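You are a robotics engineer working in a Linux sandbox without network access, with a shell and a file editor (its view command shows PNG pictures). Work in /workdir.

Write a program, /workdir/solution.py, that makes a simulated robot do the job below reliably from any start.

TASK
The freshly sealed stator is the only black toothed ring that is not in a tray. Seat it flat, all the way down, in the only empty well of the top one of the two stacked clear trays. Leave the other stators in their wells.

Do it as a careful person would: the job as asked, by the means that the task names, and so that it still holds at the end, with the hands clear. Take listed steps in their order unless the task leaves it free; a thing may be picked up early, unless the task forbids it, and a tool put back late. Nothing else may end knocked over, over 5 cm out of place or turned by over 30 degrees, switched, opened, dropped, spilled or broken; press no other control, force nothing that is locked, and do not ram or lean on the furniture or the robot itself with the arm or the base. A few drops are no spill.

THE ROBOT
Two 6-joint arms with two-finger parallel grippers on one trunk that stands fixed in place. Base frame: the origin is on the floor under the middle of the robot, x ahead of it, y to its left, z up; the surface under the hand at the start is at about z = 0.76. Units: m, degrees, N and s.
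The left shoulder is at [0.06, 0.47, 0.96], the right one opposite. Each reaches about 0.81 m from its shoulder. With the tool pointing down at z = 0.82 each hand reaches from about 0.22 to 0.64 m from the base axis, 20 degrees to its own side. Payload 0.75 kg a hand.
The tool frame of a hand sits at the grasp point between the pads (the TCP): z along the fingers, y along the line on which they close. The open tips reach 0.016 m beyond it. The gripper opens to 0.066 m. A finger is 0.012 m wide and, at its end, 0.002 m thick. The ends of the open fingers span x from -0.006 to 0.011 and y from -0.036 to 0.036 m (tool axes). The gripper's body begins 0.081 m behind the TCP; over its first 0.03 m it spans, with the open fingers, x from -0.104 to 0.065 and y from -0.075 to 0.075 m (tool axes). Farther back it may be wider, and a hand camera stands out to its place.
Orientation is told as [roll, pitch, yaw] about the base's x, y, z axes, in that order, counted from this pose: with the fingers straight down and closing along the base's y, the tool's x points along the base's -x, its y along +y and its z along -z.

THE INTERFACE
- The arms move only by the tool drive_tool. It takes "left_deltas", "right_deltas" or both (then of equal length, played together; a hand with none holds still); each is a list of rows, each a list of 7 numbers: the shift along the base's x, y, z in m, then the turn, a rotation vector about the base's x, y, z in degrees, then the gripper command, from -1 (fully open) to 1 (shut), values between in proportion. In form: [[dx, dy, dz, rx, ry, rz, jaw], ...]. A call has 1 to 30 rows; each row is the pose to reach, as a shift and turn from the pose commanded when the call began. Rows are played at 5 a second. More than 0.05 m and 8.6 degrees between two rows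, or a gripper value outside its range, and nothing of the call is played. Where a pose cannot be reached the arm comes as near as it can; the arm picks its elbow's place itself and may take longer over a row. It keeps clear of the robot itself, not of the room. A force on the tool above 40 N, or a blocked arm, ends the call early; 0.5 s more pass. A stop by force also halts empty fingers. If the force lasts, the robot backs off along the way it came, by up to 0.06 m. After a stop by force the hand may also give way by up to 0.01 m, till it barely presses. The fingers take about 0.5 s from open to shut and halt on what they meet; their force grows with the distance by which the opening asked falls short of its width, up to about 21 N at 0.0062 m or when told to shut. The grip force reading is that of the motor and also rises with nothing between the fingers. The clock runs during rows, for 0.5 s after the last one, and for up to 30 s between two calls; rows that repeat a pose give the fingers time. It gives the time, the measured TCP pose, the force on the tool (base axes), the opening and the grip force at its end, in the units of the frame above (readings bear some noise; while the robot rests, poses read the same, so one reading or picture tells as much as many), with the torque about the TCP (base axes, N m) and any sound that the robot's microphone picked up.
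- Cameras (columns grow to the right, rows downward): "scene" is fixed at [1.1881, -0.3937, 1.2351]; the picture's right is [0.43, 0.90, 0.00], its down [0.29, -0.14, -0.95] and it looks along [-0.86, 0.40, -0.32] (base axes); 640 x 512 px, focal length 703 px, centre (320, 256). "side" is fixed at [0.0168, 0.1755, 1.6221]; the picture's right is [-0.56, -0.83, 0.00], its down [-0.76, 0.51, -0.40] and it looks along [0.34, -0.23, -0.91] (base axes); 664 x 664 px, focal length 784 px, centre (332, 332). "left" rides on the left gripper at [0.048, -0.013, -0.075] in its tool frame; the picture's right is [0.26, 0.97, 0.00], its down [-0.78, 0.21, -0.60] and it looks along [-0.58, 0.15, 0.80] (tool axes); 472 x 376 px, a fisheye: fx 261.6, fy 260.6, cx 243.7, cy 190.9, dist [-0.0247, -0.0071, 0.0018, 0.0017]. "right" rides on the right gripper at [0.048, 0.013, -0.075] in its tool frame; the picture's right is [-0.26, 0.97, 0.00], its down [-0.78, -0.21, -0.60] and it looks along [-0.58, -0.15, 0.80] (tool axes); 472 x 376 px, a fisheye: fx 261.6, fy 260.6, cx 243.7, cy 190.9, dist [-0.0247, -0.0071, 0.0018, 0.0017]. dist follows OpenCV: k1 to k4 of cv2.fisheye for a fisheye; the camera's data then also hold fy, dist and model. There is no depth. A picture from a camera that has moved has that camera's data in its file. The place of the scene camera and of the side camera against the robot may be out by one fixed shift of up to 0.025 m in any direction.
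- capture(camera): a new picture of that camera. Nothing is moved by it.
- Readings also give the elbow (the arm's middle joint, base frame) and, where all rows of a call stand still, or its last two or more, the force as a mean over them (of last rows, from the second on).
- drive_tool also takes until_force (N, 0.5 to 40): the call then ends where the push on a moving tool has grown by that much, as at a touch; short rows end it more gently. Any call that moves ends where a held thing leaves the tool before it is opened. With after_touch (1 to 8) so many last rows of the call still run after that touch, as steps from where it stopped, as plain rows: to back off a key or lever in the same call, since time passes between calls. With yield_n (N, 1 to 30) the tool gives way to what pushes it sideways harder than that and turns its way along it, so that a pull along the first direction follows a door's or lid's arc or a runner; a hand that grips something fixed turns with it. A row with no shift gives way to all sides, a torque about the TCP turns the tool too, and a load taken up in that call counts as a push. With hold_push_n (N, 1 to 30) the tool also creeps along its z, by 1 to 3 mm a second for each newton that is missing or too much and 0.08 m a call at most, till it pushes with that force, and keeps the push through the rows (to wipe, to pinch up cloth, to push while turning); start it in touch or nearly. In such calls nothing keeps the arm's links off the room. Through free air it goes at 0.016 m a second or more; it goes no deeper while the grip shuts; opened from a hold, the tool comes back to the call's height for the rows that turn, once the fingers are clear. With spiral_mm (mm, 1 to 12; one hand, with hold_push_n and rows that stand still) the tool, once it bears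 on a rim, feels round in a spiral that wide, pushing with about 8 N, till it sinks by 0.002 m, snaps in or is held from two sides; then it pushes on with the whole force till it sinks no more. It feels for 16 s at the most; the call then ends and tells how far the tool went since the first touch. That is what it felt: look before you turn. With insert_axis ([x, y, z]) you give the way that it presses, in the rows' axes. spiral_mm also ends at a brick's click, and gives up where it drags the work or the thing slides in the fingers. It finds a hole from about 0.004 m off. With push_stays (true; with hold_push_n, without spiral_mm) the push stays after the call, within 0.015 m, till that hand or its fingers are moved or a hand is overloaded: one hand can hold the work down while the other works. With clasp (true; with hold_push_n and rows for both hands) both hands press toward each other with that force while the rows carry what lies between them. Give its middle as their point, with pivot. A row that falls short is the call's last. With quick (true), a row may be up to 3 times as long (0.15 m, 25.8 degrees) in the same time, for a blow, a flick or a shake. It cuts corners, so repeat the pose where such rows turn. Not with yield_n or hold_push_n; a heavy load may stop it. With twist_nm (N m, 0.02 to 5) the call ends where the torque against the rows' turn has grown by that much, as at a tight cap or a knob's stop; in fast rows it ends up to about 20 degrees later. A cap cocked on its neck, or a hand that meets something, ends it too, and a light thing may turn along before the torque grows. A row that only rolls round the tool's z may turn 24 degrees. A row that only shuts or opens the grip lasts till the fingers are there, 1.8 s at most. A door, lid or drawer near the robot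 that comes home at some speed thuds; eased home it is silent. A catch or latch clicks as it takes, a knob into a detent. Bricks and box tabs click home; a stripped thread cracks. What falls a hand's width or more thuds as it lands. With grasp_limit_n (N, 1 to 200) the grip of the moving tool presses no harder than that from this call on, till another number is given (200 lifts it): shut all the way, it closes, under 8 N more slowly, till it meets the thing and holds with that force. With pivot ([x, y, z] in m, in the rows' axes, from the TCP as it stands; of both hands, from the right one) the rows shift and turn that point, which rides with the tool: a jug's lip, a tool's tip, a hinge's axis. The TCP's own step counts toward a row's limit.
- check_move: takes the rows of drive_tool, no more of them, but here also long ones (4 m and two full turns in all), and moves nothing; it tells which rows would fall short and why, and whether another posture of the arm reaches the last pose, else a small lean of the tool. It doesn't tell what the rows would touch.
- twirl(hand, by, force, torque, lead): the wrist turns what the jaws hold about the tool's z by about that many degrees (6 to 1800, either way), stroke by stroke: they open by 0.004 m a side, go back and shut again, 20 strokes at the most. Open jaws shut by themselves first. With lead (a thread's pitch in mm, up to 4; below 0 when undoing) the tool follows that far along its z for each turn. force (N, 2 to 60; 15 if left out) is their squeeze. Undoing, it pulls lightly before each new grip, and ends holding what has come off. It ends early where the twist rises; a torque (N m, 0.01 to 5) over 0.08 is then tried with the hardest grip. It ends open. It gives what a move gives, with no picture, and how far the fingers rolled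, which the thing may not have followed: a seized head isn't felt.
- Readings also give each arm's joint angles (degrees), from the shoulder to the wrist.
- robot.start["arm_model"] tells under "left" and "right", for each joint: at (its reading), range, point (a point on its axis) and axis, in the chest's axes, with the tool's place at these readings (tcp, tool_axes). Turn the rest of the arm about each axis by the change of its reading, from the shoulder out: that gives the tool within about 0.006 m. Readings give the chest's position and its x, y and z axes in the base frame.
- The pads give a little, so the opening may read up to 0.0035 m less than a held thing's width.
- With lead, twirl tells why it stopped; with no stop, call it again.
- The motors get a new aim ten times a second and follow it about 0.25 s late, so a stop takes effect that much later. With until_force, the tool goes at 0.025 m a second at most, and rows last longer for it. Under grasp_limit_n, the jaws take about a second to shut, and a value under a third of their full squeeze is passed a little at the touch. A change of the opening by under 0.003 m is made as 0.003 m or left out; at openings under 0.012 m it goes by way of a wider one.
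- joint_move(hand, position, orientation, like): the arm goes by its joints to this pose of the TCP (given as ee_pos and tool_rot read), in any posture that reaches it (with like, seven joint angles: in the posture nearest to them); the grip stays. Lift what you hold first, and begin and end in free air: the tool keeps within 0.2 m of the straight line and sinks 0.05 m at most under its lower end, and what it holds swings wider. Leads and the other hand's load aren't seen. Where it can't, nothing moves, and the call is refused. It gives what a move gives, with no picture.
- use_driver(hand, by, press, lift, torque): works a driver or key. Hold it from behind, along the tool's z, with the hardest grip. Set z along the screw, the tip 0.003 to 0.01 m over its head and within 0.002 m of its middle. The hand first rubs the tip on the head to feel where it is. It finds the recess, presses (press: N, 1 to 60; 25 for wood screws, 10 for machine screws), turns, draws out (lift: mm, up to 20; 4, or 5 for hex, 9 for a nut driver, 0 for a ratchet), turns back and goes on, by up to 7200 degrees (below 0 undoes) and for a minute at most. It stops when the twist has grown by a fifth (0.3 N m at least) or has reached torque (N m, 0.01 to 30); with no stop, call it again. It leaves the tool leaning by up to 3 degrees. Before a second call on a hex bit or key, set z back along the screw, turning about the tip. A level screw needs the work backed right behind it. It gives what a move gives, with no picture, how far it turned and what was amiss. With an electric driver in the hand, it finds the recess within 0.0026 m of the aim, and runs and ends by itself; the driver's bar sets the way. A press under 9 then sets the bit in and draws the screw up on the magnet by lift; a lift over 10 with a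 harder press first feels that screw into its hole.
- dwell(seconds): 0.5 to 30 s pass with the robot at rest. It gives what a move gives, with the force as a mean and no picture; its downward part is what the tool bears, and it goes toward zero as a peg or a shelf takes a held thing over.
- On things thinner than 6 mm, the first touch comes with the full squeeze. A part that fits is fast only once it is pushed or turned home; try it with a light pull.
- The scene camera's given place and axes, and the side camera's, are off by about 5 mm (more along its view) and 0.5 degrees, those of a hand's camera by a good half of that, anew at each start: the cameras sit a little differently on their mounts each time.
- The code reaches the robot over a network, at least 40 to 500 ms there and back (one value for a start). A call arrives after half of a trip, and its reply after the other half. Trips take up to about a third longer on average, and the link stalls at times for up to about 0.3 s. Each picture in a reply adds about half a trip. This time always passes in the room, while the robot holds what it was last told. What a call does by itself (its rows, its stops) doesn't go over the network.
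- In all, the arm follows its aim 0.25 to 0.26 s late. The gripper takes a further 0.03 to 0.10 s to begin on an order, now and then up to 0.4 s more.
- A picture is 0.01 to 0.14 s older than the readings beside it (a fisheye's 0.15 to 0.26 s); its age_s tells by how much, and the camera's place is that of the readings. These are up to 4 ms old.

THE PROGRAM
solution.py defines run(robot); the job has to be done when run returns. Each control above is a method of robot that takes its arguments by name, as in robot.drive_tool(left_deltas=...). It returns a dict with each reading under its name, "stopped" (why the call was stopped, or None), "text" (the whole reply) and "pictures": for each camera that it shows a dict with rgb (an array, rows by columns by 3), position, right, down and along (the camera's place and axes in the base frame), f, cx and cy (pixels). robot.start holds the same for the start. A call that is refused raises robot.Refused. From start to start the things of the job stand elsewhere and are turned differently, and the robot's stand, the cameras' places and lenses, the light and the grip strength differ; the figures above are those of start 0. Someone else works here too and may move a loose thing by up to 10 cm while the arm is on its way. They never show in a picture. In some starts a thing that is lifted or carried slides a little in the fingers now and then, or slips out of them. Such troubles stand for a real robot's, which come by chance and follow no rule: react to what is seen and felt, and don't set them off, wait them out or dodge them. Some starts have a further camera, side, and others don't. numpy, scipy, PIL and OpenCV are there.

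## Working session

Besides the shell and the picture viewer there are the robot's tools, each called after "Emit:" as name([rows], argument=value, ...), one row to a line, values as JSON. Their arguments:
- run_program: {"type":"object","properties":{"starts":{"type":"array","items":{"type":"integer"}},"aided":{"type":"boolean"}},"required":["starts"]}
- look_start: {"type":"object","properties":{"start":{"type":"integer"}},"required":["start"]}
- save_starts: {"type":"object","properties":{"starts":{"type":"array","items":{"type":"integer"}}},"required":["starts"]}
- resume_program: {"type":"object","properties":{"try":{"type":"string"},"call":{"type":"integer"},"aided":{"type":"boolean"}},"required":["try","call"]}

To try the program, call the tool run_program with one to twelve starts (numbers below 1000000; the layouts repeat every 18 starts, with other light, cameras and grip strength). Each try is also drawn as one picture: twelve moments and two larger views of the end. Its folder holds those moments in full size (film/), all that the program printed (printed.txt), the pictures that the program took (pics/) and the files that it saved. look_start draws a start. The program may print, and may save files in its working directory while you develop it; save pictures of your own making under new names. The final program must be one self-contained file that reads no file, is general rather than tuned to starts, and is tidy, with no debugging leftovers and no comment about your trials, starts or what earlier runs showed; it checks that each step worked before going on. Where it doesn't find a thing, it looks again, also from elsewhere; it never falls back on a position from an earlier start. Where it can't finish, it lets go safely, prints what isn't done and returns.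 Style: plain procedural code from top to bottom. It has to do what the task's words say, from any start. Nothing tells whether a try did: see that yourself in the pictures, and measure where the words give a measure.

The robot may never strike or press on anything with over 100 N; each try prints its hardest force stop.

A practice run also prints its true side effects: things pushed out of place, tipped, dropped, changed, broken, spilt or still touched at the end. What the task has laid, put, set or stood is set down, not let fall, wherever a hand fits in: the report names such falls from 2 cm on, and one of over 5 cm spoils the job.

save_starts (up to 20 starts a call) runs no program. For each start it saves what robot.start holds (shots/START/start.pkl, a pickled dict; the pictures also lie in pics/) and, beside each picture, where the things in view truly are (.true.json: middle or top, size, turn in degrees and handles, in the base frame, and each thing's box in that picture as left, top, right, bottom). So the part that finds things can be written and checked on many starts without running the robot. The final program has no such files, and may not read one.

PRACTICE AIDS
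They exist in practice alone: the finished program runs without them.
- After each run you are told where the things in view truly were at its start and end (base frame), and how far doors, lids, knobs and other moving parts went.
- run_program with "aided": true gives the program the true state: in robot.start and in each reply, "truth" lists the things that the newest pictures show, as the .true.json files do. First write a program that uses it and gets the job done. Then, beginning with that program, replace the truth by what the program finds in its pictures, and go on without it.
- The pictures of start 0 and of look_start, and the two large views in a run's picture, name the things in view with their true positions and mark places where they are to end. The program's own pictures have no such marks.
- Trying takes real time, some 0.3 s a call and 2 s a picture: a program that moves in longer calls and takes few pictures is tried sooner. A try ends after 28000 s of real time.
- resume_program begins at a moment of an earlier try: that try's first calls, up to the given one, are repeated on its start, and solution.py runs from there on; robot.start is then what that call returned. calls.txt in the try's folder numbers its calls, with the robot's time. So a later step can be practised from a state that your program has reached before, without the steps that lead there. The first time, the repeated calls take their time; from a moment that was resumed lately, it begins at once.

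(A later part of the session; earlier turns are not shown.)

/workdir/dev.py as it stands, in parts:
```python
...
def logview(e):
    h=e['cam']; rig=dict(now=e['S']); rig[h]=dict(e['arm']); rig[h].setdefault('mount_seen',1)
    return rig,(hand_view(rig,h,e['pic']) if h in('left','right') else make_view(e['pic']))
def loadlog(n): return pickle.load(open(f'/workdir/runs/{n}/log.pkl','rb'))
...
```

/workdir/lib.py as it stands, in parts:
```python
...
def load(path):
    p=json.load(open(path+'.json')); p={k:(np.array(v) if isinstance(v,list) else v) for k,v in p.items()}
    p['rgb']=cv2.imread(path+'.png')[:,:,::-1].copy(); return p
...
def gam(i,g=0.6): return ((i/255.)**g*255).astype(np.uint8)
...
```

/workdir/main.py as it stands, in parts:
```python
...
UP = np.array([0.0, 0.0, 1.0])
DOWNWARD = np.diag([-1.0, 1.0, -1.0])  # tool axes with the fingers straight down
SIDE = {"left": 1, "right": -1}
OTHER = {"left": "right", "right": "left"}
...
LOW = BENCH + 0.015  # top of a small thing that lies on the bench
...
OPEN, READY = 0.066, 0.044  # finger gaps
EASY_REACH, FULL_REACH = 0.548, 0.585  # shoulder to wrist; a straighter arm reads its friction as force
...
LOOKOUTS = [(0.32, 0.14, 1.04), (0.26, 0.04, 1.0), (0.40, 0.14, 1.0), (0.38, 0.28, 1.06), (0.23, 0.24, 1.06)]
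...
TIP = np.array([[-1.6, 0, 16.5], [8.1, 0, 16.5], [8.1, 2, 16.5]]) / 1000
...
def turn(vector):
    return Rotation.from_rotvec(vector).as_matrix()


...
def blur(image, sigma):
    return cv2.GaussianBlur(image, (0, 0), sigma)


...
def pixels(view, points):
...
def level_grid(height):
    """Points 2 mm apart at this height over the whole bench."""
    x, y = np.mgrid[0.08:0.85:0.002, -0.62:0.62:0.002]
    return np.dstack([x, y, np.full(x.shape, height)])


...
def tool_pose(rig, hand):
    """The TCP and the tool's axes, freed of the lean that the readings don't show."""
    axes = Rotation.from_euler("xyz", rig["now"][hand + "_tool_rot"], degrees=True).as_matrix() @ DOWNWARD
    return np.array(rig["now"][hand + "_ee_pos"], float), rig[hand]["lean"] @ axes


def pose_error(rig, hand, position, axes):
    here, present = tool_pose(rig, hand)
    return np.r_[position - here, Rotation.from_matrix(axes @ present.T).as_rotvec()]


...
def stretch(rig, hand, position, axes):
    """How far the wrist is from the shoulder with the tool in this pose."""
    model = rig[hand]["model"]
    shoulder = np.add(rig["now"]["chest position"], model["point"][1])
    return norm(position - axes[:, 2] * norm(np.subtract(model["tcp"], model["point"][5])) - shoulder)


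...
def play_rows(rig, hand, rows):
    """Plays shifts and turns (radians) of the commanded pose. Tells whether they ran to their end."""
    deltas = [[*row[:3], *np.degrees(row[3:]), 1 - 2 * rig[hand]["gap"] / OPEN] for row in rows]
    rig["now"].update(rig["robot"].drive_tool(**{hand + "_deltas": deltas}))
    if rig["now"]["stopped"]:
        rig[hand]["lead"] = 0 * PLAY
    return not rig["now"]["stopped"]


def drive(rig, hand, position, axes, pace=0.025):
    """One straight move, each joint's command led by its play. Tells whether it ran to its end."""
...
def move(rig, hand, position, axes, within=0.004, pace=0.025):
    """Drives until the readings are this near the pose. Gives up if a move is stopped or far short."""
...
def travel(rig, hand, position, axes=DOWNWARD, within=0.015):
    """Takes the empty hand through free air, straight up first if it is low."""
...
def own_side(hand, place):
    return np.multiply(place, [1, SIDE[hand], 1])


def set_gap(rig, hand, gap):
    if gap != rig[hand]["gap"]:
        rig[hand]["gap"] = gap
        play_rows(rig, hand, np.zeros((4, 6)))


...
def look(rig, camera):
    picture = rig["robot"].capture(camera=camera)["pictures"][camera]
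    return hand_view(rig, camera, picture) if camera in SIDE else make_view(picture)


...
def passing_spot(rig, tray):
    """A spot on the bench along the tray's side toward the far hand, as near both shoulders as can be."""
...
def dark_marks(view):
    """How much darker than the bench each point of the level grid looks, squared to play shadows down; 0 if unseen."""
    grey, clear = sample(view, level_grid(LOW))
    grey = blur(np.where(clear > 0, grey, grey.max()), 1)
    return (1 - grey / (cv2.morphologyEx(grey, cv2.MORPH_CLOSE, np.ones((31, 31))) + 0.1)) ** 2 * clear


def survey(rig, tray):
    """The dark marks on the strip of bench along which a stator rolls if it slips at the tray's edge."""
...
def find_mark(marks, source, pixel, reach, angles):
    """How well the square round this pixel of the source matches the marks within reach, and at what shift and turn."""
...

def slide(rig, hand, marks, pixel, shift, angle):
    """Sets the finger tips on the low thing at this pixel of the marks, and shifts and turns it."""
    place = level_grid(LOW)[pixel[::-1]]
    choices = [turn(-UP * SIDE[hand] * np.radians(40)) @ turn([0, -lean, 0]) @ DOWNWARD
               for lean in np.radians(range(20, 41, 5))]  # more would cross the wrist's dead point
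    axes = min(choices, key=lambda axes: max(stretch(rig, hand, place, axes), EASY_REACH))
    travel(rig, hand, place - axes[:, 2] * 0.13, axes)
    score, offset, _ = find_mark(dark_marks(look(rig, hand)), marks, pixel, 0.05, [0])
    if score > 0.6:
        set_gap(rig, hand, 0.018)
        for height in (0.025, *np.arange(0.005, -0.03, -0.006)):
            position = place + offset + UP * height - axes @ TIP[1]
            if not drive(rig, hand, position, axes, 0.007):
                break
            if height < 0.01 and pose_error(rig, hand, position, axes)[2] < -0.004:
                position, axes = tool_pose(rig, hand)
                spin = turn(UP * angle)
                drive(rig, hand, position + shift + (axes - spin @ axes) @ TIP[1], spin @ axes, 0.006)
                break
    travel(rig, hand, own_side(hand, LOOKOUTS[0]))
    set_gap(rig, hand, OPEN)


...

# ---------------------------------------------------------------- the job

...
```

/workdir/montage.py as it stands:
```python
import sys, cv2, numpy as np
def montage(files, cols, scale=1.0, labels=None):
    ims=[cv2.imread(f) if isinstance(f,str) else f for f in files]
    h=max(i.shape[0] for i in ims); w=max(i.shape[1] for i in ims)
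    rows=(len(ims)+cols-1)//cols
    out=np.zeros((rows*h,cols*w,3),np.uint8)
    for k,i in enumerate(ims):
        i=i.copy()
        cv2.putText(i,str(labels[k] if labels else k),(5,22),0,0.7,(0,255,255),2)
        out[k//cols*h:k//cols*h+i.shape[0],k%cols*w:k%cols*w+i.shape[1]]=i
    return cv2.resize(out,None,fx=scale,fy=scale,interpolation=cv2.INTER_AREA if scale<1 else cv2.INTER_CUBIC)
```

```bash
cd /workdir; grep -n "TUBE\|PUT" runs/032_start164/trace.txt; awk '/TUBE off \[ 17/{f=1} f{print; n++} n>70{exit}' runs/032_start164/trace.txt | cut -c1-200
```

```text
132:PUT_BACK True
152:TUBE off [57. -7.] yaw 0.0 tilt 84
173:PUT_BACK True
176:TUBE off [ 8. -5.] yaw 0.0 tilt 84
193:TUBE off [ 17. -69.] yaw 19.0 tilt 84
266:PUT_BACK False
269:TUBE off [ 17. -69.] yaw 19.0 tilt 84
303:TUBE off [ 18. -70.] yaw 19.0 tilt 84
376:PUT_BACK False
379:TUBE off [ 18. -70.] yaw 19.0 tilt 84
TUBE off [ 17. -69.] yaw 19.0 tilt 84
      t222 left to [0.37  0.145 1.02 ] rot [-0.1, -0.2, -41.9] err [-1.   1.7 -2.9] [ 0.2  0.1 -0.1] F [-11.2, 12.7, -6.4] reach 0.519 
    #39 look left survey TRUTH [0.401, -0.105, 0.802] yaw -33.0 tilt 0
  find_mark -> [0.8211756944656372, [-0.012  0.072  0.   ], -0.20943951023931956] 
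      t225 left to [0.4669 0.0599 0.8815] rot [0.5, -34.0, -41.0] err [ 6.9 -3.8  5.6] [-1.  -0.5  0.7] F [-6.4, 6.4, 3.4] reach 0.471 
    #40 look left slide TRUTH [0.401, -0.105, 0.802] yaw -33.0 tilt 0
  find_mark -> [0.9237987995147705, [0.004 0.004 0.   ], 0.0] 
      t231 left to [0.5258 0.0178 0.8182] rot [0.2, -35.0, -40.1] err [-2.  -0.9 -1.7] [-0.1  0.1 -0. ] F [-15.3, 15.3, 2.1] reach 0.535 
      t233 left to [0.5258 0.0178 0.7982] rot [-0.2, -34.7, -39.8] err [ 1.5 -1.7  2. ] [-0.1 -0.3 -0.1] F [1.3, -0.2, 4.5] reach 0.535 
      t234 left to [0.5258 0.0178 0.7922] rot [0.1, -35.4, -40.1] err [-0.6  2.1 -1.8] [0.2 0.4 0. ] F [-12.3, 13.0, 5.2] reach 0.535 
      t235 left to [0.5258 0.0178 0.7862] rot [0.2, -34.8, -40.3] err [ 0.2 -1.8  2.5] [-0.3 -0.   0.2] F [2.4, -3.8, 5.0] reach 0.535 
      t237 left to [0.5258 0.0178 0.7802] rot [-0.1, -35.1, -40.0] err [-0.5  1.9 -2.5] [0.1 0.  0.1] F [-12.1, 15.0, 6.4] reach 0.535 
      t238 left to [0.5258 0.0178 0.7742] rot [0.0, -34.9, -39.7] err [-1.1 -1.2  0.4] [-0.1 -0.1 -0.3] F [2.1, -4.5, 4.6] reach 0.535 
      t239 left to [0.5258 0.0178 0.7682] rot [0.0, -35.4, -40.1] err [-1.1  0.2 -4.4] [0.3 0.3 0.1] F [-3.4, 5.0, 9.8] reach 0.536 
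      t243 left to [0.5153 0.09   0.7726] rot [-0.8, -35.8, -51.9] err [ 1.2  5.  -1.4] [ 0.7 -0.3  0.3] F [11.7, -9.8, -6.8] reach 0.481 
      t246 left to [0.5141 0.085  0.885 ] rot [-0.9, -34.7, -51.7] err [-3.2 -2.1  6.1] [-0.8 -0.7 -0.1] F [3.5, -2.1, -6.7] reach 0.490 
      t249 left to [0.32 0.14 1.04] rot [2.7, -1.8, -0.8] err [ -5.2   7.3 -12.9] [-2.7  1.8  0.8] F [1.1, 0.2, -7.8] reach 0.505 
      t250 left to [0.32 0.14 1.04] rot [-0.1, 0.0, -0.2] err [-0.4 -0.7  0.6] [ 0.1 -0.   0.2] F [9.8, -15.7, 5.1] reach 0.505 
      t254 left to [0.37  0.145 1.02 ] rot [-1.1, 0.7, -41.7] err [-1.8 -0.6  2.7] [ 0.4 -1.3 -0.3] F [-9.7, 9.1, -3.6] reach 0.519 
    #41 look left survey TRUTH [0.401, -0.105, 0.802] yaw -33.0 tilt 0
  find_mark -> [0.8349340558052063, [-0.012  0.072  0.   ], -0.20943951023931956] 
      t258 left to [0.4669 0.0619 0.8815] rot [0.0, -34.2, -39.9] err [ 3.7 -2.8  2.9] [-0.5 -0.6 -0.1] F [0.1, 0.9, 4.6] reach 0.470 
    #42 look left slide TRUTH [0.401, -0.105, 0.802] yaw -33.0 tilt 0
  find_mark -> [0.9163491129875183, [0.004 0.004 0.   ], 0.0] 
      t264 left to [0.5258 0.0198 0.8182] rot [0.4, -34.9, -40.4] err [-1.2 -0.2  0.8] [-0.3  0.1  0.2] F [-15.2, 15.1, 3.5] reach 0.534 
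      t265 left to [0.5258 0.0198 0.7982] rot [0.0, -35.1, -40.0] err [ 1.5 -0.4  0.7] [ 0.1  0.1 -0. ] F [2.7, -2.5, 4.6] reach 0.534 
      t266 left to [0.5258 0.0198 0.7922] rot [-0.3, -35.3, -39.9] err [-1.6  0.4 -1.4] [0.4 0.1 0.1] F [-14.5, 13.3, 3.7] reach 0.534 
      t268 left to [0.5258 0.0198 0.7862] rot [-0.1, -34.8, -39.8] err [0.9 0.  2.2] [-0.1 -0.2 -0.1] F [-0.6, 1.4, 3.6] reach 0.534 
      t269 left to [0.5258 0.0198 0.7802] rot [0.6, -35.3, -40.8] err [-0.8  0.2 -0.4] [-0.2  0.5  0.5] F [-13.1, 12.4, 5.9] reach 0.534 
      t270 left to [0.5258 0.0198 0.7742] rot [-0.4, -34.9, -39.2] err [-0.3 -0.2  0.4] [ 0.2 -0.3 -0.6] F [-10.7, 9.9, 4.4] reach 0.534 
      t271 left to [0.5258 0.0198 0.7682] rot [0.5, -35.4, -40.7] err [-0.9  0.5 -4.5] [-0.1  0.6  0.4] F [2.2, -0.7, 8.6] reach 0.535 
      t274 left to [0.5151 0.0917 0.7727] rot [-0.6, -35.4, -51.7] err [ 2.7  2.9 -1.3] [ 0.5 -0.7 -0.4] F [11.8, -11.8, -7.3] reach 0.480 
      t277 left to [0.5124 0.0888 0.885 ] rot [-0.7, -34.9, -51.7] err [-4.9 -1.1  5.4] [-0.3 -0.4  0.1] F [-1.4, 0.5, -8.3] reach 0.487 
      t280 left to [0.32 0.14 1.04] rot [2.6, -1.4, -0.8] err [ -4.5   7.  -16.4] [-2.6  1.4  0.8] F [-1.0, 3.0, -7.1] reach 0.505 
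      t281 left to [0.32 0.14 1.04] rot [-0.1, 0.1, 0.0] err [-0.3 -1.6  3.3] [ 0.1 -0.1 -0. ] F [11.4, -16.0, 4.9] reach 0.505 
      t286 left to [0.37  0.145 1.02 ] rot [-0.7, 0.7, -41.7] err [-0.6 -0.6  2.9] [ 0.1 -1.  -0.3] F [-13.3, 12.2, -6.7] reach 0.519 
    #43 look left survey TRUTH [0.401, -0.105, 0.802] yaw -33.0 tilt 0
  find_mark -> [0.8232043385505676, [-0.012  0.072  0.   ], -0.20943951023931956] 
      t289 left to [0.4669 0.0619 0.8815] rot [-0.2, -34.6, -40.4] err [3.5 0.8 3.5] [-0.1 -0.4  0.5] F [2.0, -1.2, 4.3] reach 0.470 
    #44 look left slide TRUTH [0.401, -0.105, 0.802] yaw -33.0 tilt 0
  find_mark -> [0.9184648394584656, [0.004 0.004 0.   ], 0.0] 
      t295 left to [0.5258 0.0198 0.8182] rot [-0.2, -34.5, -39.6] err [-1.1 -1.9  0.2] [-0.2 -0.5 -0.3] F [-14.9, 14.4, 2.8] reach 0.534 
      t297 left to [0.5258 0.0198 0.7982] rot [0.1, -35.1, -40.0] err [ 2.6 -1.3  1.7] [ 0.   0.1 -0.1] F [-0.1, -0.4, 4.9] reach 0.534 
      t298 left to [0.5258 0.0198 0.7922] rot [-0.1, -35.2, -40.1] err [-1.3 -0.9 -1.3] [0.2 0.1 0.2] F [-15.2, 13.7, 5.6] reach 0.534 
      t299 left to [0.5258 0.0198 0.7862] rot [0.2, -35.1, -40.0] err [-1.   2.4 -0.6] [-0.1  0.2 -0.1] F [-12.8, 14.2, 6.1] reach 0.534 
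      t300 left to [0.5258 0.0198 0.7802] rot [-0.3, -35.2, -39.9] err [ 1.5 -1.7  1.8] [ 0.3 -0.   0.1] F [2.5, -4.8, 4.2] reach 0.534 
      t301 left to [0.5258 0.0198 0.7742] rot [0.0, -34.6, -40.0] err [-0.5  0.2 -1.9] [-0.3 -0.3 -0. ] F [-14.4, 14.4, 5.1] reach 0.534 
      t303 left to [0.5258 0.0198 0.7682] rot [-0.1, -35.3, -39.8] err [-1.5  1.8 -4.2] [ 0.3  0.2 -0.1] F [2.1, -1.3, 7.2] reach 0.534 
      t306 left to [0.5157 0.0904 0.7724] rot [-0.3, -36.0, -51.7] err [-0.6  3.3 -1.4] [0.7 0.3 0. ] F [11.6, -10.8, -6.6] reach 0.482 
      t309 left to [0.5163 0.0871 0.885 ] rot [-0.5, -35.4, -51.9] err [-3.7 -3.3  6.4] [-0.4 -0.5  0.3] F [-1.2, 0.3, -8.5] reach 0.489 
      t312 left to [0.32 0.14 1.04] rot [2.7, -1.6, -0.4] err [ -4.4   9.5 -14.5] [-2.7  1.6  0.4] F [0.7, 0.9, -7.6] reach 0.505 
      t313 left to [0.32 0.14 1.04] rot [0.1, 0.2, -0.1] err [-0.8 -0.6  2.1] [-0.1 -0.2  0.1] F [10.2, -15.7, 5.8] reach 0.505 
      t318 left to [0.37  0.145 1.02 ] rot [-0.9, 0.6, -42.0] err [-0.9 -1.4  1.6] [ 0.3 -1.  -0. ] F [-10.9, 9.5, -4.5] reach 0.519 
    #45 look left survey TRUTH [0.401, -0.105, 0.802] yaw -33.0 tilt 0
  find_mark -> [0.834744393825531, [-0.012  0.072  0.   ], -0.20943951023931956] 
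      t321 left to [0.4669 0.0619 0.8815] rot [-0.3, -34.2, -40.0] err [ 3.2 -2.2  6.2] [-0.3 -0.8  0.2] F [2.1, -2.0, 5.7] reach 0.470 
    #46 look left slide TRUTH [0.401, -0.105, 0.802] yaw -33.0 tilt 0
  find_mark -> [0.9068748950958252, [0.004 0.004 0.   ], 0.0] 
      t327 left to [0.5258 0.0198 0.8182] rot [-0.2, -34.9, -40.2] err [-1.7  0.6 -0.9] [ 0.1 -0.2  0.3] F [-16.5, 14.7, 1.7] reach 0.534 
      t328 left to [0.5258 0.0198 0.7982] rot [-0.1, -35.1, -39.8] err [ 0.9 -0.4  0.6] [ 0.1  0.  -0.1] F [4.2, -1.9, 5.4] reach 0.534 
      t330 left to [0.5258 0.0198 0.7922] rot [-0.1, -35.2, -39.8] err [-0.5  0.7 -2.4] [ 0.2  0.1 -0.1] F [-14.3, 12.6, 4.2] reach 0.534 
      t331 left to [0.5258 0.0198 0.7862] rot [0.2, -35.1, -40.3] err [-0.3 -2.2  1.5] [-0.1  0.2  0.2] F [1.0, -1.0, 4.1] reach 0.534 
      t332 left to [0.5258 0.0198 0.7802] rot [0.0, -35.2, -40.1] err [-1.2  2.1 -2. ] [0.1 0.2 0.1] F [-13.8, 15.3, 3.8] reach 0.534 
      t333 left to [0.5258 0.0198 0.7742] rot [0.1, -34.7, -39.7] err [ 2.4 -2.3  1.4] [-0.3 -0.2 -0.4] F [3.5, -3.4, 5.8] reach 0.534 
      t334 left to [0.5258 0.0198 0.7682] rot [-0.2, -35.4, -40.3] err [-1.4  2.6 -4.2] [0.4 0.2 0.4] F [-16.6, 14.6, 6.7] reach 0.534 
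      t338 left to [0.5157 0.0896 0.7724] rot [-0.9, -35.5, -52.1] err [ 1.9  1.1 -1.5] [ 0.4 -0.4  0.2] F [9.3, -9.4, -6.1] reach 0.482 
      t340 left to [0.5138 0.0885 0.885 ] rot [-1.1, -34.7, -51.8] err [-4.7  0.   5.9] [-0.5 -0.6 -0.2] F [-1.2, -0.3, -8.6] reach 0.489 
      t344 left to [0.32 0.14 1.04] rot [2.8, -1.7, -0.7] err [ -5.4   8.  -13. ] [-2.8  1.7  0.7] F [1.1, 0.5, -8.2] reach 0.505 
      t345 left to [0.32 0.14 1.04] rot [-0.2, -0.1, 0.0] err [ 0.2 -1.1 -0.8] [0.2 0.1 0. ] F [11.2, -15.4, 4.5] reach 0.505 
      t349 left to [0.37  0.145 1.02 ] rot [-0.9, 0.7, -41.7] err [ 0.1 -1.3  2.4] [ 0.2 -1.1 -0.3] F [-11.9, 9.7, -4.6] reach 0.519 
    #47 look left survey TRUTH [0.401, -0.105, 0.802] yaw -33.0 tilt 0
```

```bash
cd /workdir; cat > a30.py <<'E'
from dev import *
L=loadlog('032_start164'); ims=[]
for i in (1,39,40,41):
    e=L[i]; rig,v=logview(e); im=np.ascontiguousarray(lib.gam(v['rgb'][:,:,::-1],0.7))
    axes=turn(-UP*np.radians(40))@turn([0,-np.radians(35),0])@DOWNWARD
    tip=np.array([0.5258,0.0178,0.7682])+axes@TIP[1]; tip[2]=0.775
    for s in (-1,1):
        u=pixels(v,tip+axes@[0,s*0.01,0]); cv2.circle(im,tuple(u.astype(int)),2,(0,0,255),-1)
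    ims.append(cv2.resize(im,None,fx=1.5,fy=1.5)); print(e['tag'],tip,[t for t in e['truth'] if 'tube' in t['name']])
cv2.imwrite('tmp/a30.png',np.vstack([np.hstack(ims[:2]),np.hstack(ims[2:])]))
E
python3 a30.py
```

```text
survey [0.528 0.016 0.775] []
survey [0.528 0.016 0.775] []
slide [0.528 0.016 0.775] [{'name': 'sealant tube', 'centre': [0.579, -0.009, 0.77], 'size': [0.025, 0.038, 0.171], 'yaw': 19.0, 'tilt': 84, 'foot_top_z': [0.749, 0.791]}]
survey [0.528 0.016 0.775] []
```

View /workdir/tmp/a30.png

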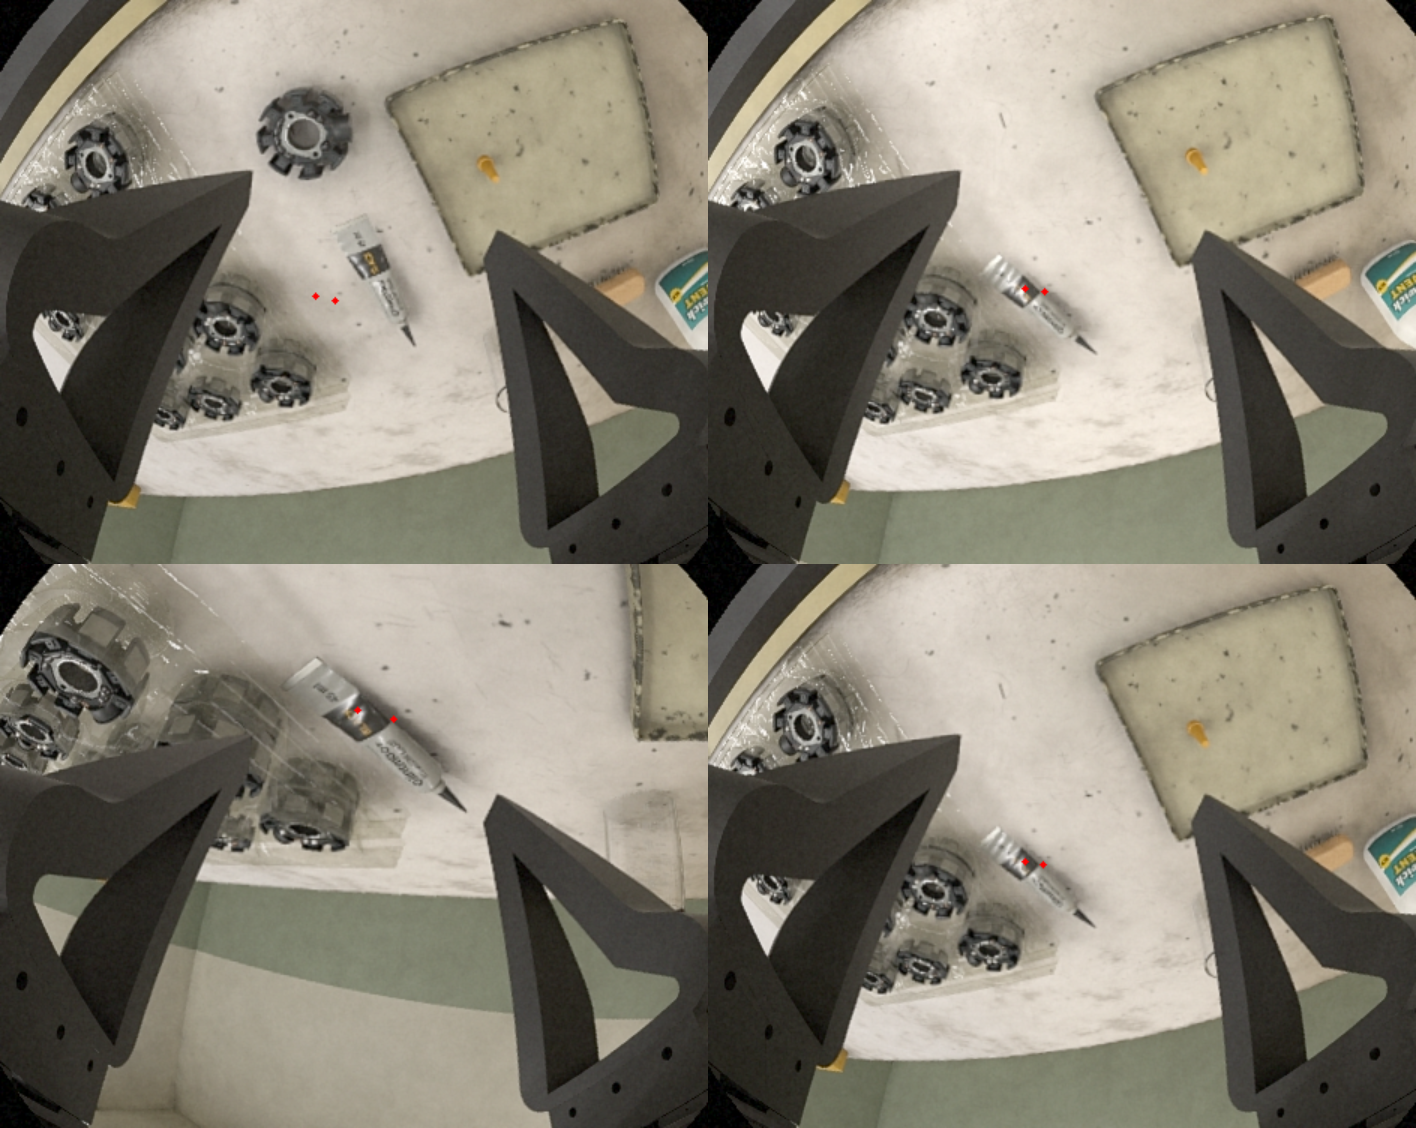

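```bash
cd /workdir; python3 - <<'E'
s=open('main.py').read()
a=s.index('def slide('); b=s.index('# ---------------------------------------------------------------- the job')
s=s[:a]+'''def slide(rig, hand, marks, pixel, shift, angle, aside):
    """Sets the finger tips on the low thing at this pixel of the marks, or so far aside, and shifts and turns it."""
    place = level_grid(LOW)[pixel[::-1]]
    choices = [turn(-UP * SIDE[hand] * np.radians(40)) @ turn([0, -lean, 0]) @ DOWNWARD
               for lean in np.radians(range(20, 41, 5))]  # more would cross the wrist's dead point
    axes = min(choices, key=lambda axes: max(stretch(rig, hand, place, axes), EASY_REACH))
    travel(rig, hand, place - axes[:, 2] * 0.13, axes)
    score, offset, _ = find_mark(dark_marks(look(rig, hand)), marks, pixel, 0.05, [0])
    set_gap(rig, hand, 0.018)
    target = place + offset + aside - axes @ TIP[1]
    if score > 0.6 and move(rig, hand, target + UP * 0.025, axes, 0.005, 0.007):
        for height in np.arange(0.005, -0.03, -0.006):
            if not drive(rig, hand, target + UP * height, axes, 0.007):
                break
            if pose_error(rig, hand, target + UP * height, axes)[2] < -0.004:
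                position, axes = tool_pose(rig, hand)
                spin = turn(UP * angle)
                drive(rig, hand, position + shift + (axes - spin @ axes) @ TIP[1], spin @ axes, 0.006)
                break
    travel(rig, hand, own_side(hand, LOOKOUTS[0]))
    set_gap(rig, hand, OPEN)


def put_back(rig, tray, before):
    """Slides back a thing that lies elsewhere than in the earlier survey. Tells whether none is left so."""
    grid = level_grid(LOW)
    strip = (np.abs(grid[..., :2] - [0.51, passing_spot(rig, tray)[1]]) < [0.21, 0.09]).all(2) & (before > 0)
    for tries in range(5):
        marks = survey(rig, tray)
        _, gain, _, pixel = cv2.minMaxLoc(blur((marks - before) * strip, 6))
        score, shift, angle = find_mark(before, marks, pixel, 0.12, range(-60, 61, 6))
        if gain < 0.03 or score < 0.75 or (norm(shift) < 0.03 and abs(angle) < np.radians(20)):
            return True
        if tries < 4:  # each try takes hold farther behind the thing
            slide(rig, OTHER[tray["hand"]], marks, pixel, shift, angle, -0.12 * tries * shift)
    return False


'''+s[b:]
open('main.py','w').write(s)
E
awk 'length>120{print FILENAME": "FNR}' main.py; cat main.py exp7.py trace.py > solution.py; python3 -c "import solution"
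```

```text
(no output)
```

Emit:
run_program(starts=[164,165,166], aided=true)

```text
start 164: the program ran to its end; ended at 409 s after 261 calls; force stops 0; side effects: none; picture: runs/033_start164/film.png
truly, at the start (base frame, m): sealed stator middle [0.378, 0.071, 0.773], turned 70.0 degrees; upper tray empty well top [0.4, -0.104, 0.789], turned -90.0 degrees; bare stator middle [0.29, -0.104, 0.802], turned -90.0 degrees; bare stator middle [0.29, -0.225, 0.802], turned -90.0 degrees; bare stator middle [0.4, -0.223, 0.802], turned -90.0 degrees; bare stator middle [0.288, -0.106, 0.774], turned -109.0 degrees; upper stator tray middle [0.454, -0.225, 0.805], turned -90.0 degrees; lower stator tray middle [0.453, -0.226, 0.778], turned -90.0 degrees; nozzle cap middle [0.47, 0.2, 0.784], turned -90.0 degrees; bare stator middle [0.51, -0.105, 0.802], turned 160.0 degrees; bare stator middle [0.29, -0.343, 0.802], turned -90.0 degrees; bare stator middle [0.508, -0.226, 0.802], turned -165.0 degrees; bare stator middle [0.4, -0.343, 0.802], turned -90.0 degrees; grooved block middle [0.27, 0.3, 0.765], turned -90.0 degrees; bare stator middle [0.508, -0.105, 0.774], turned -7.0 degrees; bare stator middle [0.289, -0.346, 0.774], turned 165.0 degrees
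truly, at the end (base frame, m): sealed stator middle [0.401, -0.099, 0.802], turned 102.0 degrees; upper tray empty well top [0.4, -0.104, 0.789], turned -90.0 degrees; nozzle cap middle [0.47, 0.2, 0.784], turned -90.0 degrees; sealant tube middle [0.532, 0.083, 0.77], turned -12.0 degrees; bare stator middle [0.29, -0.343, 0.802], turned -90.0 degrees; bare stator middle [0.29, -0.225, 0.802], turned -90.0 degrees; drip pan middle [0.478, 0.26, 0.768], turned -89.0 degrees; bare stator middle [0.289, -0.346, 0.774], turned 165.0 degrees; bare stator middle [0.4, -0.343, 0.802], turned -90.0 degrees; bare stator middle [0.4, -0.223, 0.802], turned -90.0 degrees; bare stator middle [0.399, -0.346, 0.774], turned -144.0 degrees; upper stator tray middle [0.454, -0.225, 0.805], turned -90.0 degrees; bare stator middle [0.29, -0.104, 0.802], turned -90.0 degrees; bare stator middle [0.51, -0.105, 0.802], turned 160.0 degrees; wash beaker middle [0.7, 0.17, 0.807], turned -90.0 degrees; bare stator middle [0.288, -0.106, 0.774], turned -109.0 degrees
eft hand out of reach, approached as far as the arm can: row 4 (row 4: joint 4, 6 at its end (1 is at the shoulder); short by 0.006 m
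STOP-SHORT t385 left hand out of reach, approached as far as the arm can: row 2 (row 2: joint 4, 6 at its end (1 is at the shoulder); short by 0.011 m
STOP-SHORT t386 left hand out of reach, approached as far as the arm can: row 2 (row 2: joint 4, 6 at its end (1 is at the shoulder); short by 0.011 m
STOP-SHORT t388 left hand out of reach, approached as far as the arm can: row 3 (row 3: joint 4, 6 at its end (1 is at the shoulder); short by 0.007 m
STOP-SHORT t389 left hand out of reach, approached as far as the arm can: row 1 (row 1: joint 4, 6 at its end (1 is at the shoulder); short by 0.008 m
STOP-SHORT t392 left hand out of reach, approached as far as the arm can: row 2 (row 2: joint 4, 6 at its end (1 is at the shoulder); short by 0.009 m
STOP-SHORT t396 left hand out of reach, approached as far as the arm can: row 1 (row 1: joint 4, 6 at its end (1 is at the shoulder); short by 0.014 m
STOP-SHORT t398 left hand out of reach, approached as far as the arm can: row 3 (row 3: joint 4, 6 at its end (1 is at the shoulder); short by 0.009 m
STOP-SHORT t399 left hand out of reach, approached as far as the arm can: row 2 (row 2: joint 4, 6 at its end (1 is at the shoulder); short by 0.013 m
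STOP-SHORT t400 left hand out of reach, approached as far as the arm can: row 1 (row 1: joint 4, 6 at its end (1 is at the shoulder); short by 0.009 m
TUBE off [-30.  23.] yaw -12.0 tilt 84
STOP-SHORT t402 left hand out of reach, approached as far as the arm can: row 3 (row 3: joint 4, 6 at its end (1 is at the shoulder); short by 0.008 m
STOP-SHORT t403 left hand out of reach, approached as far as the arm can: row 2 (row 2: joint 4, 6 at its end (1 is at the shoulder); short by 0.01 m 
STOP-SHORT t404 left hand out of reach, approached as far as the arm can: row 2 (row 2: joint 4, 6 at its end (1 is at the shoulder); short by 0.015 m
PUT_BACK True
STOP-SHORT t406 left hand out of reach, approached as far as the arm can: row 4 (row 4: joint 4, 6 at its end (1 is at the shoulder); short by 0.023 m
STOP-SHORT t407 left hand out of reach, approached as far as the arm can: row 2 (row 2: joint 4, 6 at its end (1 is at the shoulder); short by 0.023 m
STOP-SHORT t408 left hand out of reach, approached as far as the arm can: row 1 (row 1: joint 4, 6 at its end (1 is at the shoulder); short by 0.014 m
TUBE off [-30.  23.] yaw -12.0 tilt 84
cpu 40 s

start 165: the program ran to its end; ended at 331 s after 205 calls; force stops 0; side effects: none; picture: runs/033_start165/film.png
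truly, at the start (base frame, m): sealed stator middle [0.3, 0.08, 0.773], turned 14.0 degrees; upper tray empty well top [0.45, -0.104, 0.789], turned -90.0 degrees; nozzle cap middle [0.52, 0.2, 0.784], turned -90.0 degrees; drip pan middle [0.528, 0.26, 0.768], turned -89.0 degrees; grooved block middle [0.32, 0.3, 0.765], turned -90.0 degrees; bare stator middle [0.34, -0.225, 0.802], turned -90.0 degrees; bare stator middle [0.34, -0.104, 0.802], turned -90.0 degrees; sealant tube middle [0.612, 0.06, 0.77], turned 0.0 degrees; bare stator middle [0.338, -0.106, 0.774], turned -109.0 degrees; bare stator middle [0.45, -0.223, 0.802], turned -90.0 degrees; bare stator middle [0.56, -0.105, 0.802], turned 160.0 degrees; bare stator middle [0.34, -0.343, 0.802], turned -90.0 degrees; upper stator tray middle [0.504, -0.225, 0.805], turned -90.0 degrees; bare stator middle [0.558, -0.105, 0.774], turned -7.0 degrees; bare stator middle [0.339, -0.346, 0.774], turned 165.0 degrees; bare stator middle [0.45, -0.343, 0.802], turned -90.0 degrees
truly, at the end (base frame, m): sealed stator middle [0.454, -0.101, 0.802], turned 28.0 degrees; upper tray empty well top [0.451, -0.105, 0.789], turned -90.0 degrees; nozzle cap middle [0.52, 0.2, 0.784], turned -90.0 degrees; sealant tube middle [0.609, 0.05, 0.77], turned -21.0 degrees; drip pan middle [0.528, 0.26, 0.768], turned -89.0 degrees; bare stator middle [0.34, -0.343, 0.802], turned -90.0 degrees; bare stator middle [0.34, -0.225, 0.802], turned -90.0 degrees; bare stator middle [0.339, -0.346, 0.774], turned 165.0 degrees; bare stator middle [0.561, -0.105, 0.802], turned 160.0 degrees; wash beaker middle [0.75, 0.17, 0.807], turned -90.0 degrees; bare stator middle [0.45, -0.343, 0.802], turned -90.0 degrees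; bare stator middle [0.558, -0.105, 0.774], turned -7.0 degrees; bare stator middle [0.45, -0.223, 0.802], turned -90.0 degrees; bare stator middle [0.341, -0.104, 0.802], turned -90.0 degrees; bare stator middle [0.449, -0.346, 0.774], turned -144.0 degrees; grooved block middle [0.32, 0.3, 0.765], turned -90.0 degrees
  is_seated -> True off [ 5.4  3.5 -1.6]
None
PUT_BACK True
TUBE off [58.  9.] yaw -2.0 tilt 84
PUT_BACK True
TUBE off [3. 1.] yaw -3.0 tilt 84
TUBE off [  3. -76.] yaw 0.0 tilt 84
PUT_BACK True
TUBE off [-4. -7.] yaw -4.0 tilt 84
TUBE off [ -3. -10.] yaw -21.0 tilt 84
PUT_BACK True
TUBE off [ -3. -10.] yaw -21.0 tilt 84
cpu 29 s

start 166: the program ran to its end; ended at 357 s after 218 calls; force stops 0; side effects: none; picture: runs/033_start166/film.png
truly, at the start (base frame, m): sealed stator middle [0.258, 0.2, 0.773], turned -42.0 degrees; upper tray empty well top [0.4, -0.054, 0.789], turned -90.0 degrees; bare stator middle [0.29, -0.054, 0.802], turned -90.0 degrees; bare stator middle [0.29, -0.175, 0.802], turned -90.0 degrees; bare stator middle [0.288, -0.056, 0.774], turned -109.0 degrees; nozzle cap middle [0.47, 0.25, 0.784], turned -90.0 degrees; bare stator middle [0.4, -0.173, 0.802], turned -90.0 degrees; grooved block middle [0.27, 0.35, 0.765], turned -90.0 degrees; upper stator tray middle [0.454, -0.175, 0.805], turned -90.0 degrees; drip pan middle [0.478, 0.31, 0.768], turned -89.0 degrees; bare stator middle [0.51, -0.055, 0.802], turned 160.0 degrees; lower stator tray middle [0.453, -0.176, 0.778], turned -90.0 degrees; bare stator middle [0.29, -0.293, 0.802], turned -90.0 degrees; bare stator middle [0.508, -0.176, 0.802], turned -165.0 degrees; bare stator middle [0.508, -0.055, 0.774], turned -7.0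 degrees; bare stator middle [0.4, -0.293, 0.802], turned -90.0 degrees
truly, at the end (base frame, m): sealed stator middle [0.4, -0.054, 0.802], turned -50.0 degrees; upper tray empty well top [0.397, -0.055, 0.789], turned -90.0 degrees; sealant tube middle [0.558, 0.1, 0.77], turned -16.0 degrees; bare stator middle [0.289, -0.294, 0.802], turned -89.0 degrees; nozzle cap middle [0.47, 0.25, 0.784], turned -90.0 degrees; bare stator middle [0.289, -0.296, 0.774], turned 165.0 degrees; bare stator middle [0.288, -0.176, 0.802], turned -89.0 degrees; bare stator middle [0.399, -0.293, 0.802], turned -89.0 degrees; bare stator middle [0.508, -0.054, 0.802], turned 160.0 degrees; drip pan middle [0.478, 0.31, 0.768], turned -89.0 degrees; wash beaker middle [0.7, 0.22, 0.807], turned -90.0 degrees; bare stator middle [0.399, -0.296, 0.774], turned -144.0 degrees; bare stator middle [0.398, -0.173, 0.802], turned -89.0 degrees; bare stator middle [0.508, -0.055, 0.774], turned -7.0 degrees; bare stator middle [0.618, -0.054, 0.802], turned -70.0 degrees; bare stator middle [0.618, -0.055, 0.774], turned 44.0 degrees
  is_seated -> True off [ 4.9  1.6 -3.5]
None
PUT_BACK True
TUBE off [63. 10.] yaw -1.0 tilt 84
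PUT_BACK True
TUBE off [1. 4.] yaw -1.0 tilt 84
TUBE off [  4. -69.] yaw 0.0 tilt 84
PUT_BACK True
TUBE off [ 1. -5.] yaw -1.0 tilt 84
TUBE off [-4. -4.] yaw -24.0 tilt 84
PUT_BACK True
TUBE off [ -4. -10.] yaw -16.0 tilt 84
cpu 30 s
```

```bash
cd /workdir; grep -n "TUBE\|PUT\|is_seated -> T" runs/033_start164/trace.txt; n=$(grep -n "at its end" runs/033_start164/trace.txt | head -1 | cut -d: -f1); sed -n "$((n-22)),$((n+3))p" runs/033_start164/trace.txt | cut -c1-190
```

```text
161:  is_seated -> True off [ 3.3  5.8 -3.5]
168:PUT_BACK True
188:TUBE off [58. -7.] yaw -1.0 tilt 84
209:PUT_BACK True
212:TUBE off [6. 0.] yaw -1.0 tilt 84
237:TUBE off [ 15. -77.] yaw -1.0 tilt 84
299:PUT_BACK True
302:TUBE off [-30.  23.] yaw -12.0 tilt 84
390:TUBE off [-30.  23.] yaw -12.0 tilt 84
400:PUT_BACK True
408:TUBE off [-30.  23.] yaw -12.0 tilt 84
      t230 left to [0.32 0.14 1.04] rot [0.0, -0.1, 0.1] err [-0.5 -3.8  0.9] [-0.   0.1 -0.1] F [11.1, -14.6, 5.5] reach 0.505 
      t235 left to [0.37   0.1475 1.02  ] rot [-1.4, 0.9, -41.8] err [-1.3  2.1  3.7] [ 0.4 -1.6 -0.2] F [-12.5, 12.1, -6.3] reach 0.517 
    #37 look left survey TRUTH [0.401, -0.099, 0.802] yaw 102.0 tilt 0
  find_mark -> [0.9940999150276184, [-0.006  0.     0.   ], 0.0] 
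  put_back -> True 
PUT_BACK True
      t238 left to [0.5217 0.1262 0.9228] rot [0.3, -49.3, -37.3] err [ 5.  -1.1  3.5] [-0.6 -0.4  0.4] F [1.0, -2.7, 4.9] reach 0.432 
    #38 look left _tube TRUTH [0.401, -0.099, 0.802] yaw 102.0 tilt 0
TUBE off [6. 0.] yaw -1.0 tilt 84
      t240 left to [0.4966 0.1177 0.9511] rot [-0.3, -34.9, -38.9] err [-0.4  0.5  2.1] [ 0.1 -0.2  0.2] F [-2.9, 2.1, -4.9] reach 0.473 
    #39 look left _tube TRUTH [0.401, -0.099, 0.802] yaw 102.0 tilt 0
    #40 look left _tube TRUTH [0.401, -0.099, 0.802] yaw 102.0 tilt 0
      t243 left to [0.5377 0.0656 0.8848] rot [-0.1, -50.2, -44.3] err [ 0.3 -1.  -1.2] [ 0.2  0.1 -0.1] F [-12.3, 6.5, 5.0] reach 0.476 
    #41 look left _drag TRUTH [0.401, -0.099, 0.802] yaw 102.0 tilt 0
      t247 left to [0.5377 0.0656 0.8148] rot [-0.1, -49.7, -44.5] err [ 0.9  1.6 -1.2] [-0.2 -0.3  0.1] F [-5.7, 6.9, 8.4] reach 0.474 
      t248 left to [0.5377 0.0656 0.7998] rot [-0.1, -50.7, -44.5] err [-1.2  2.2 -4. ] [0.5 0.5 0.1] F [-1.5, -0.8, 3.3] reach 0.474 
      t250 left to [0.5377 0.0656 0.7928] rot [-1.3, -50.1, -43.3] err [ 2.9 -2.5  1.2] [ 0.7 -0.5 -0.2] F [-0.7, 1.3, 6.5] reach 0.475 
      t251 left to [0.5377 0.0656 0.7868] rot [1.1, -50.2, -45.2] err [-1.1  0.1 -5.3] [-0.4  0.6 -0.2] F [-6.3, 10.4, 12.9] reach 0.476 
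    #42 look left _drag TRUTH [0.401, -0.099, 0.802] yaw 102.0 tilt 0
      t255 left to [ 0.5477 -0.0085  0.7921] rot [0.3, -50.7, -43.4] err [-4.1  0.3 -1.3] [ 0.7  0.  -0.2] F [-9.6, 16.1, 9.9] reach 0.531 
      t257 left to [ 0.5518 -0.0088  0.885 ] rot [1.3, -49.0, -44.9] err [ 5.5  1.  15.5] [-1.6 -0.8  0.7] F [4.9, -5.1, -7.5] reach 0.534 
      t259 left to [ 0.5518 -0.0088  0.885 ] rot [-0.4, -50.7, -42.3] err [-3.6 -1.5 -0.3] [ 0.3 -0.3 -0.6] F [3.3, -4.5, -6.2] reach 0.534 
STOP-SHORT t262 left hand out of reach, approached as far as the arm can: row 6 (row 6: joint 4, 6 at its end (1 is at the shoulder); short by 0.022 m and 3.0 degrees)
      t262 left to [0.4966 0.1177 0.9511] rot [1.7, -39.3, -40.5] err [-14.5  37.1  14.2] [1.7 4.2 0.6] F [13.0, -12.8, -3.1] reach 0.473 
STOP-SHORT t264 left hand out of reach, approached as far as the arm can: row 2 (row 2: joint 4, 6 at its end (1 is at the shoulder); short by 0.013 m and 2.0 degrees)
      t264 left to [0.4966 0.1177 0.9511] rot [1.9, -36.4, -39.6] err [-1.6 11.5  2.2] [-0.3  2.1 -0.4] F [13.9, -11.9, -2.5] reach 0.473 
```

```bash
cd /workdir; cat > a31.py <<'E'
import glob,pickle,numpy as np,collections
low=collections.defaultdict(lambda:(999,None)); roll=collections.defaultdict(lambda:(0,None))
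for d in sorted(glob.glob('runs/*/log.pkl')):
    if d[5:8]<'018': continue
    for e in pickle.load(open(d,'rb')):
        if e['cam'] not in('left','right'): continue
        j=e['S'][e['cam']+'_joint angles']; k=e['tag']
        if d[5:8]>='030' and k in ('survey','_tube','_drag'): continue
        if j[5]<low[k][0]: low[k]=(j[5],d[5:-8])
        if abs(j[4])>roll[k][0]: roll[k]=(abs(j[4]),d[5:-8])
for k in low: print(k,low[k],roll[k])
E
python3 a31.py
```

```text
find_tray (80.2, '020_start115') (2.8, '026_start141')
overlook (82.0, '031_start158') (6.2, '020_start112')
pick_up (45.2, '018_start10') (21.4, '020_start115')
pinch (35.0, '025_start144') (161.4, '025_start141')
held_stator (25.6, '025_start141') (158.5, '025_start141')
take_over (55.8, '022_start135') (138.4, '022_start136')
find_sealed (77.3, '022_start136') (3.0, '025_start141')
hover (45.7, '025_start141') (27.0, '022_start134')
tip_over (43.0, '025_start141') (3.7, '024_start136')
_survey (87.3, '028_start149') (0.5, '028_start149')
_tube (5.3, '029_start150') (14.9, '028_start149')
_drag (1.3, '029_start150') (83.4, '029_start152')
survey (83.8, '029_start148') (1.1, '029_start150')
slide (-22.8, '033_start164') (168.6, '033_start164')
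```

```bash
cd /workdir; python3 - <<'E'
s=open('main.py').read()
s=s.replace('''    rig["now"].update(rig["robot"].drive_tool(**{hand + "_deltas": deltas}))
''','''    try:
        rig["now"].update(rig["robot"].drive_tool(**{hand + "_deltas": deltas}))
    except rig["robot"].Refused as refusal:
        rig["now"]["stopped"] = f"refused: {refusal}"
''')
open('main.py','w').write(s)
E
grep -n "def play_rows" -A12 main.py; cp main.py tmp/main_v8.py; cat main.py trace.py > solution.py; python3 -c "import solution"
```

```text
365:def play_rows(rig, hand, rows):
366-    """Plays shifts and turns (radians) of the commanded pose. Tells whether they ran to their end."""
367-    deltas = [[*row[:3], *np.degrees(row[3:]), 1 - 2 * rig[hand]["gap"] / OPEN] for row in rows]
368-    try:
369-        rig["now"].update(rig["robot"].drive_tool(**{hand + "_deltas": deltas}))
370-    except rig["robot"].Refused as refusal:
371-        rig["now"]["stopped"] = f"refused: {refusal}"
372-    if rig["now"]["stopped"]:
373-        rig[hand]["lead"] = 0 * PLAY
374-    return not rig["now"]["stopped"]
375-
376-
377-def drive(rig, hand, position, axes, pace=0.025):
```

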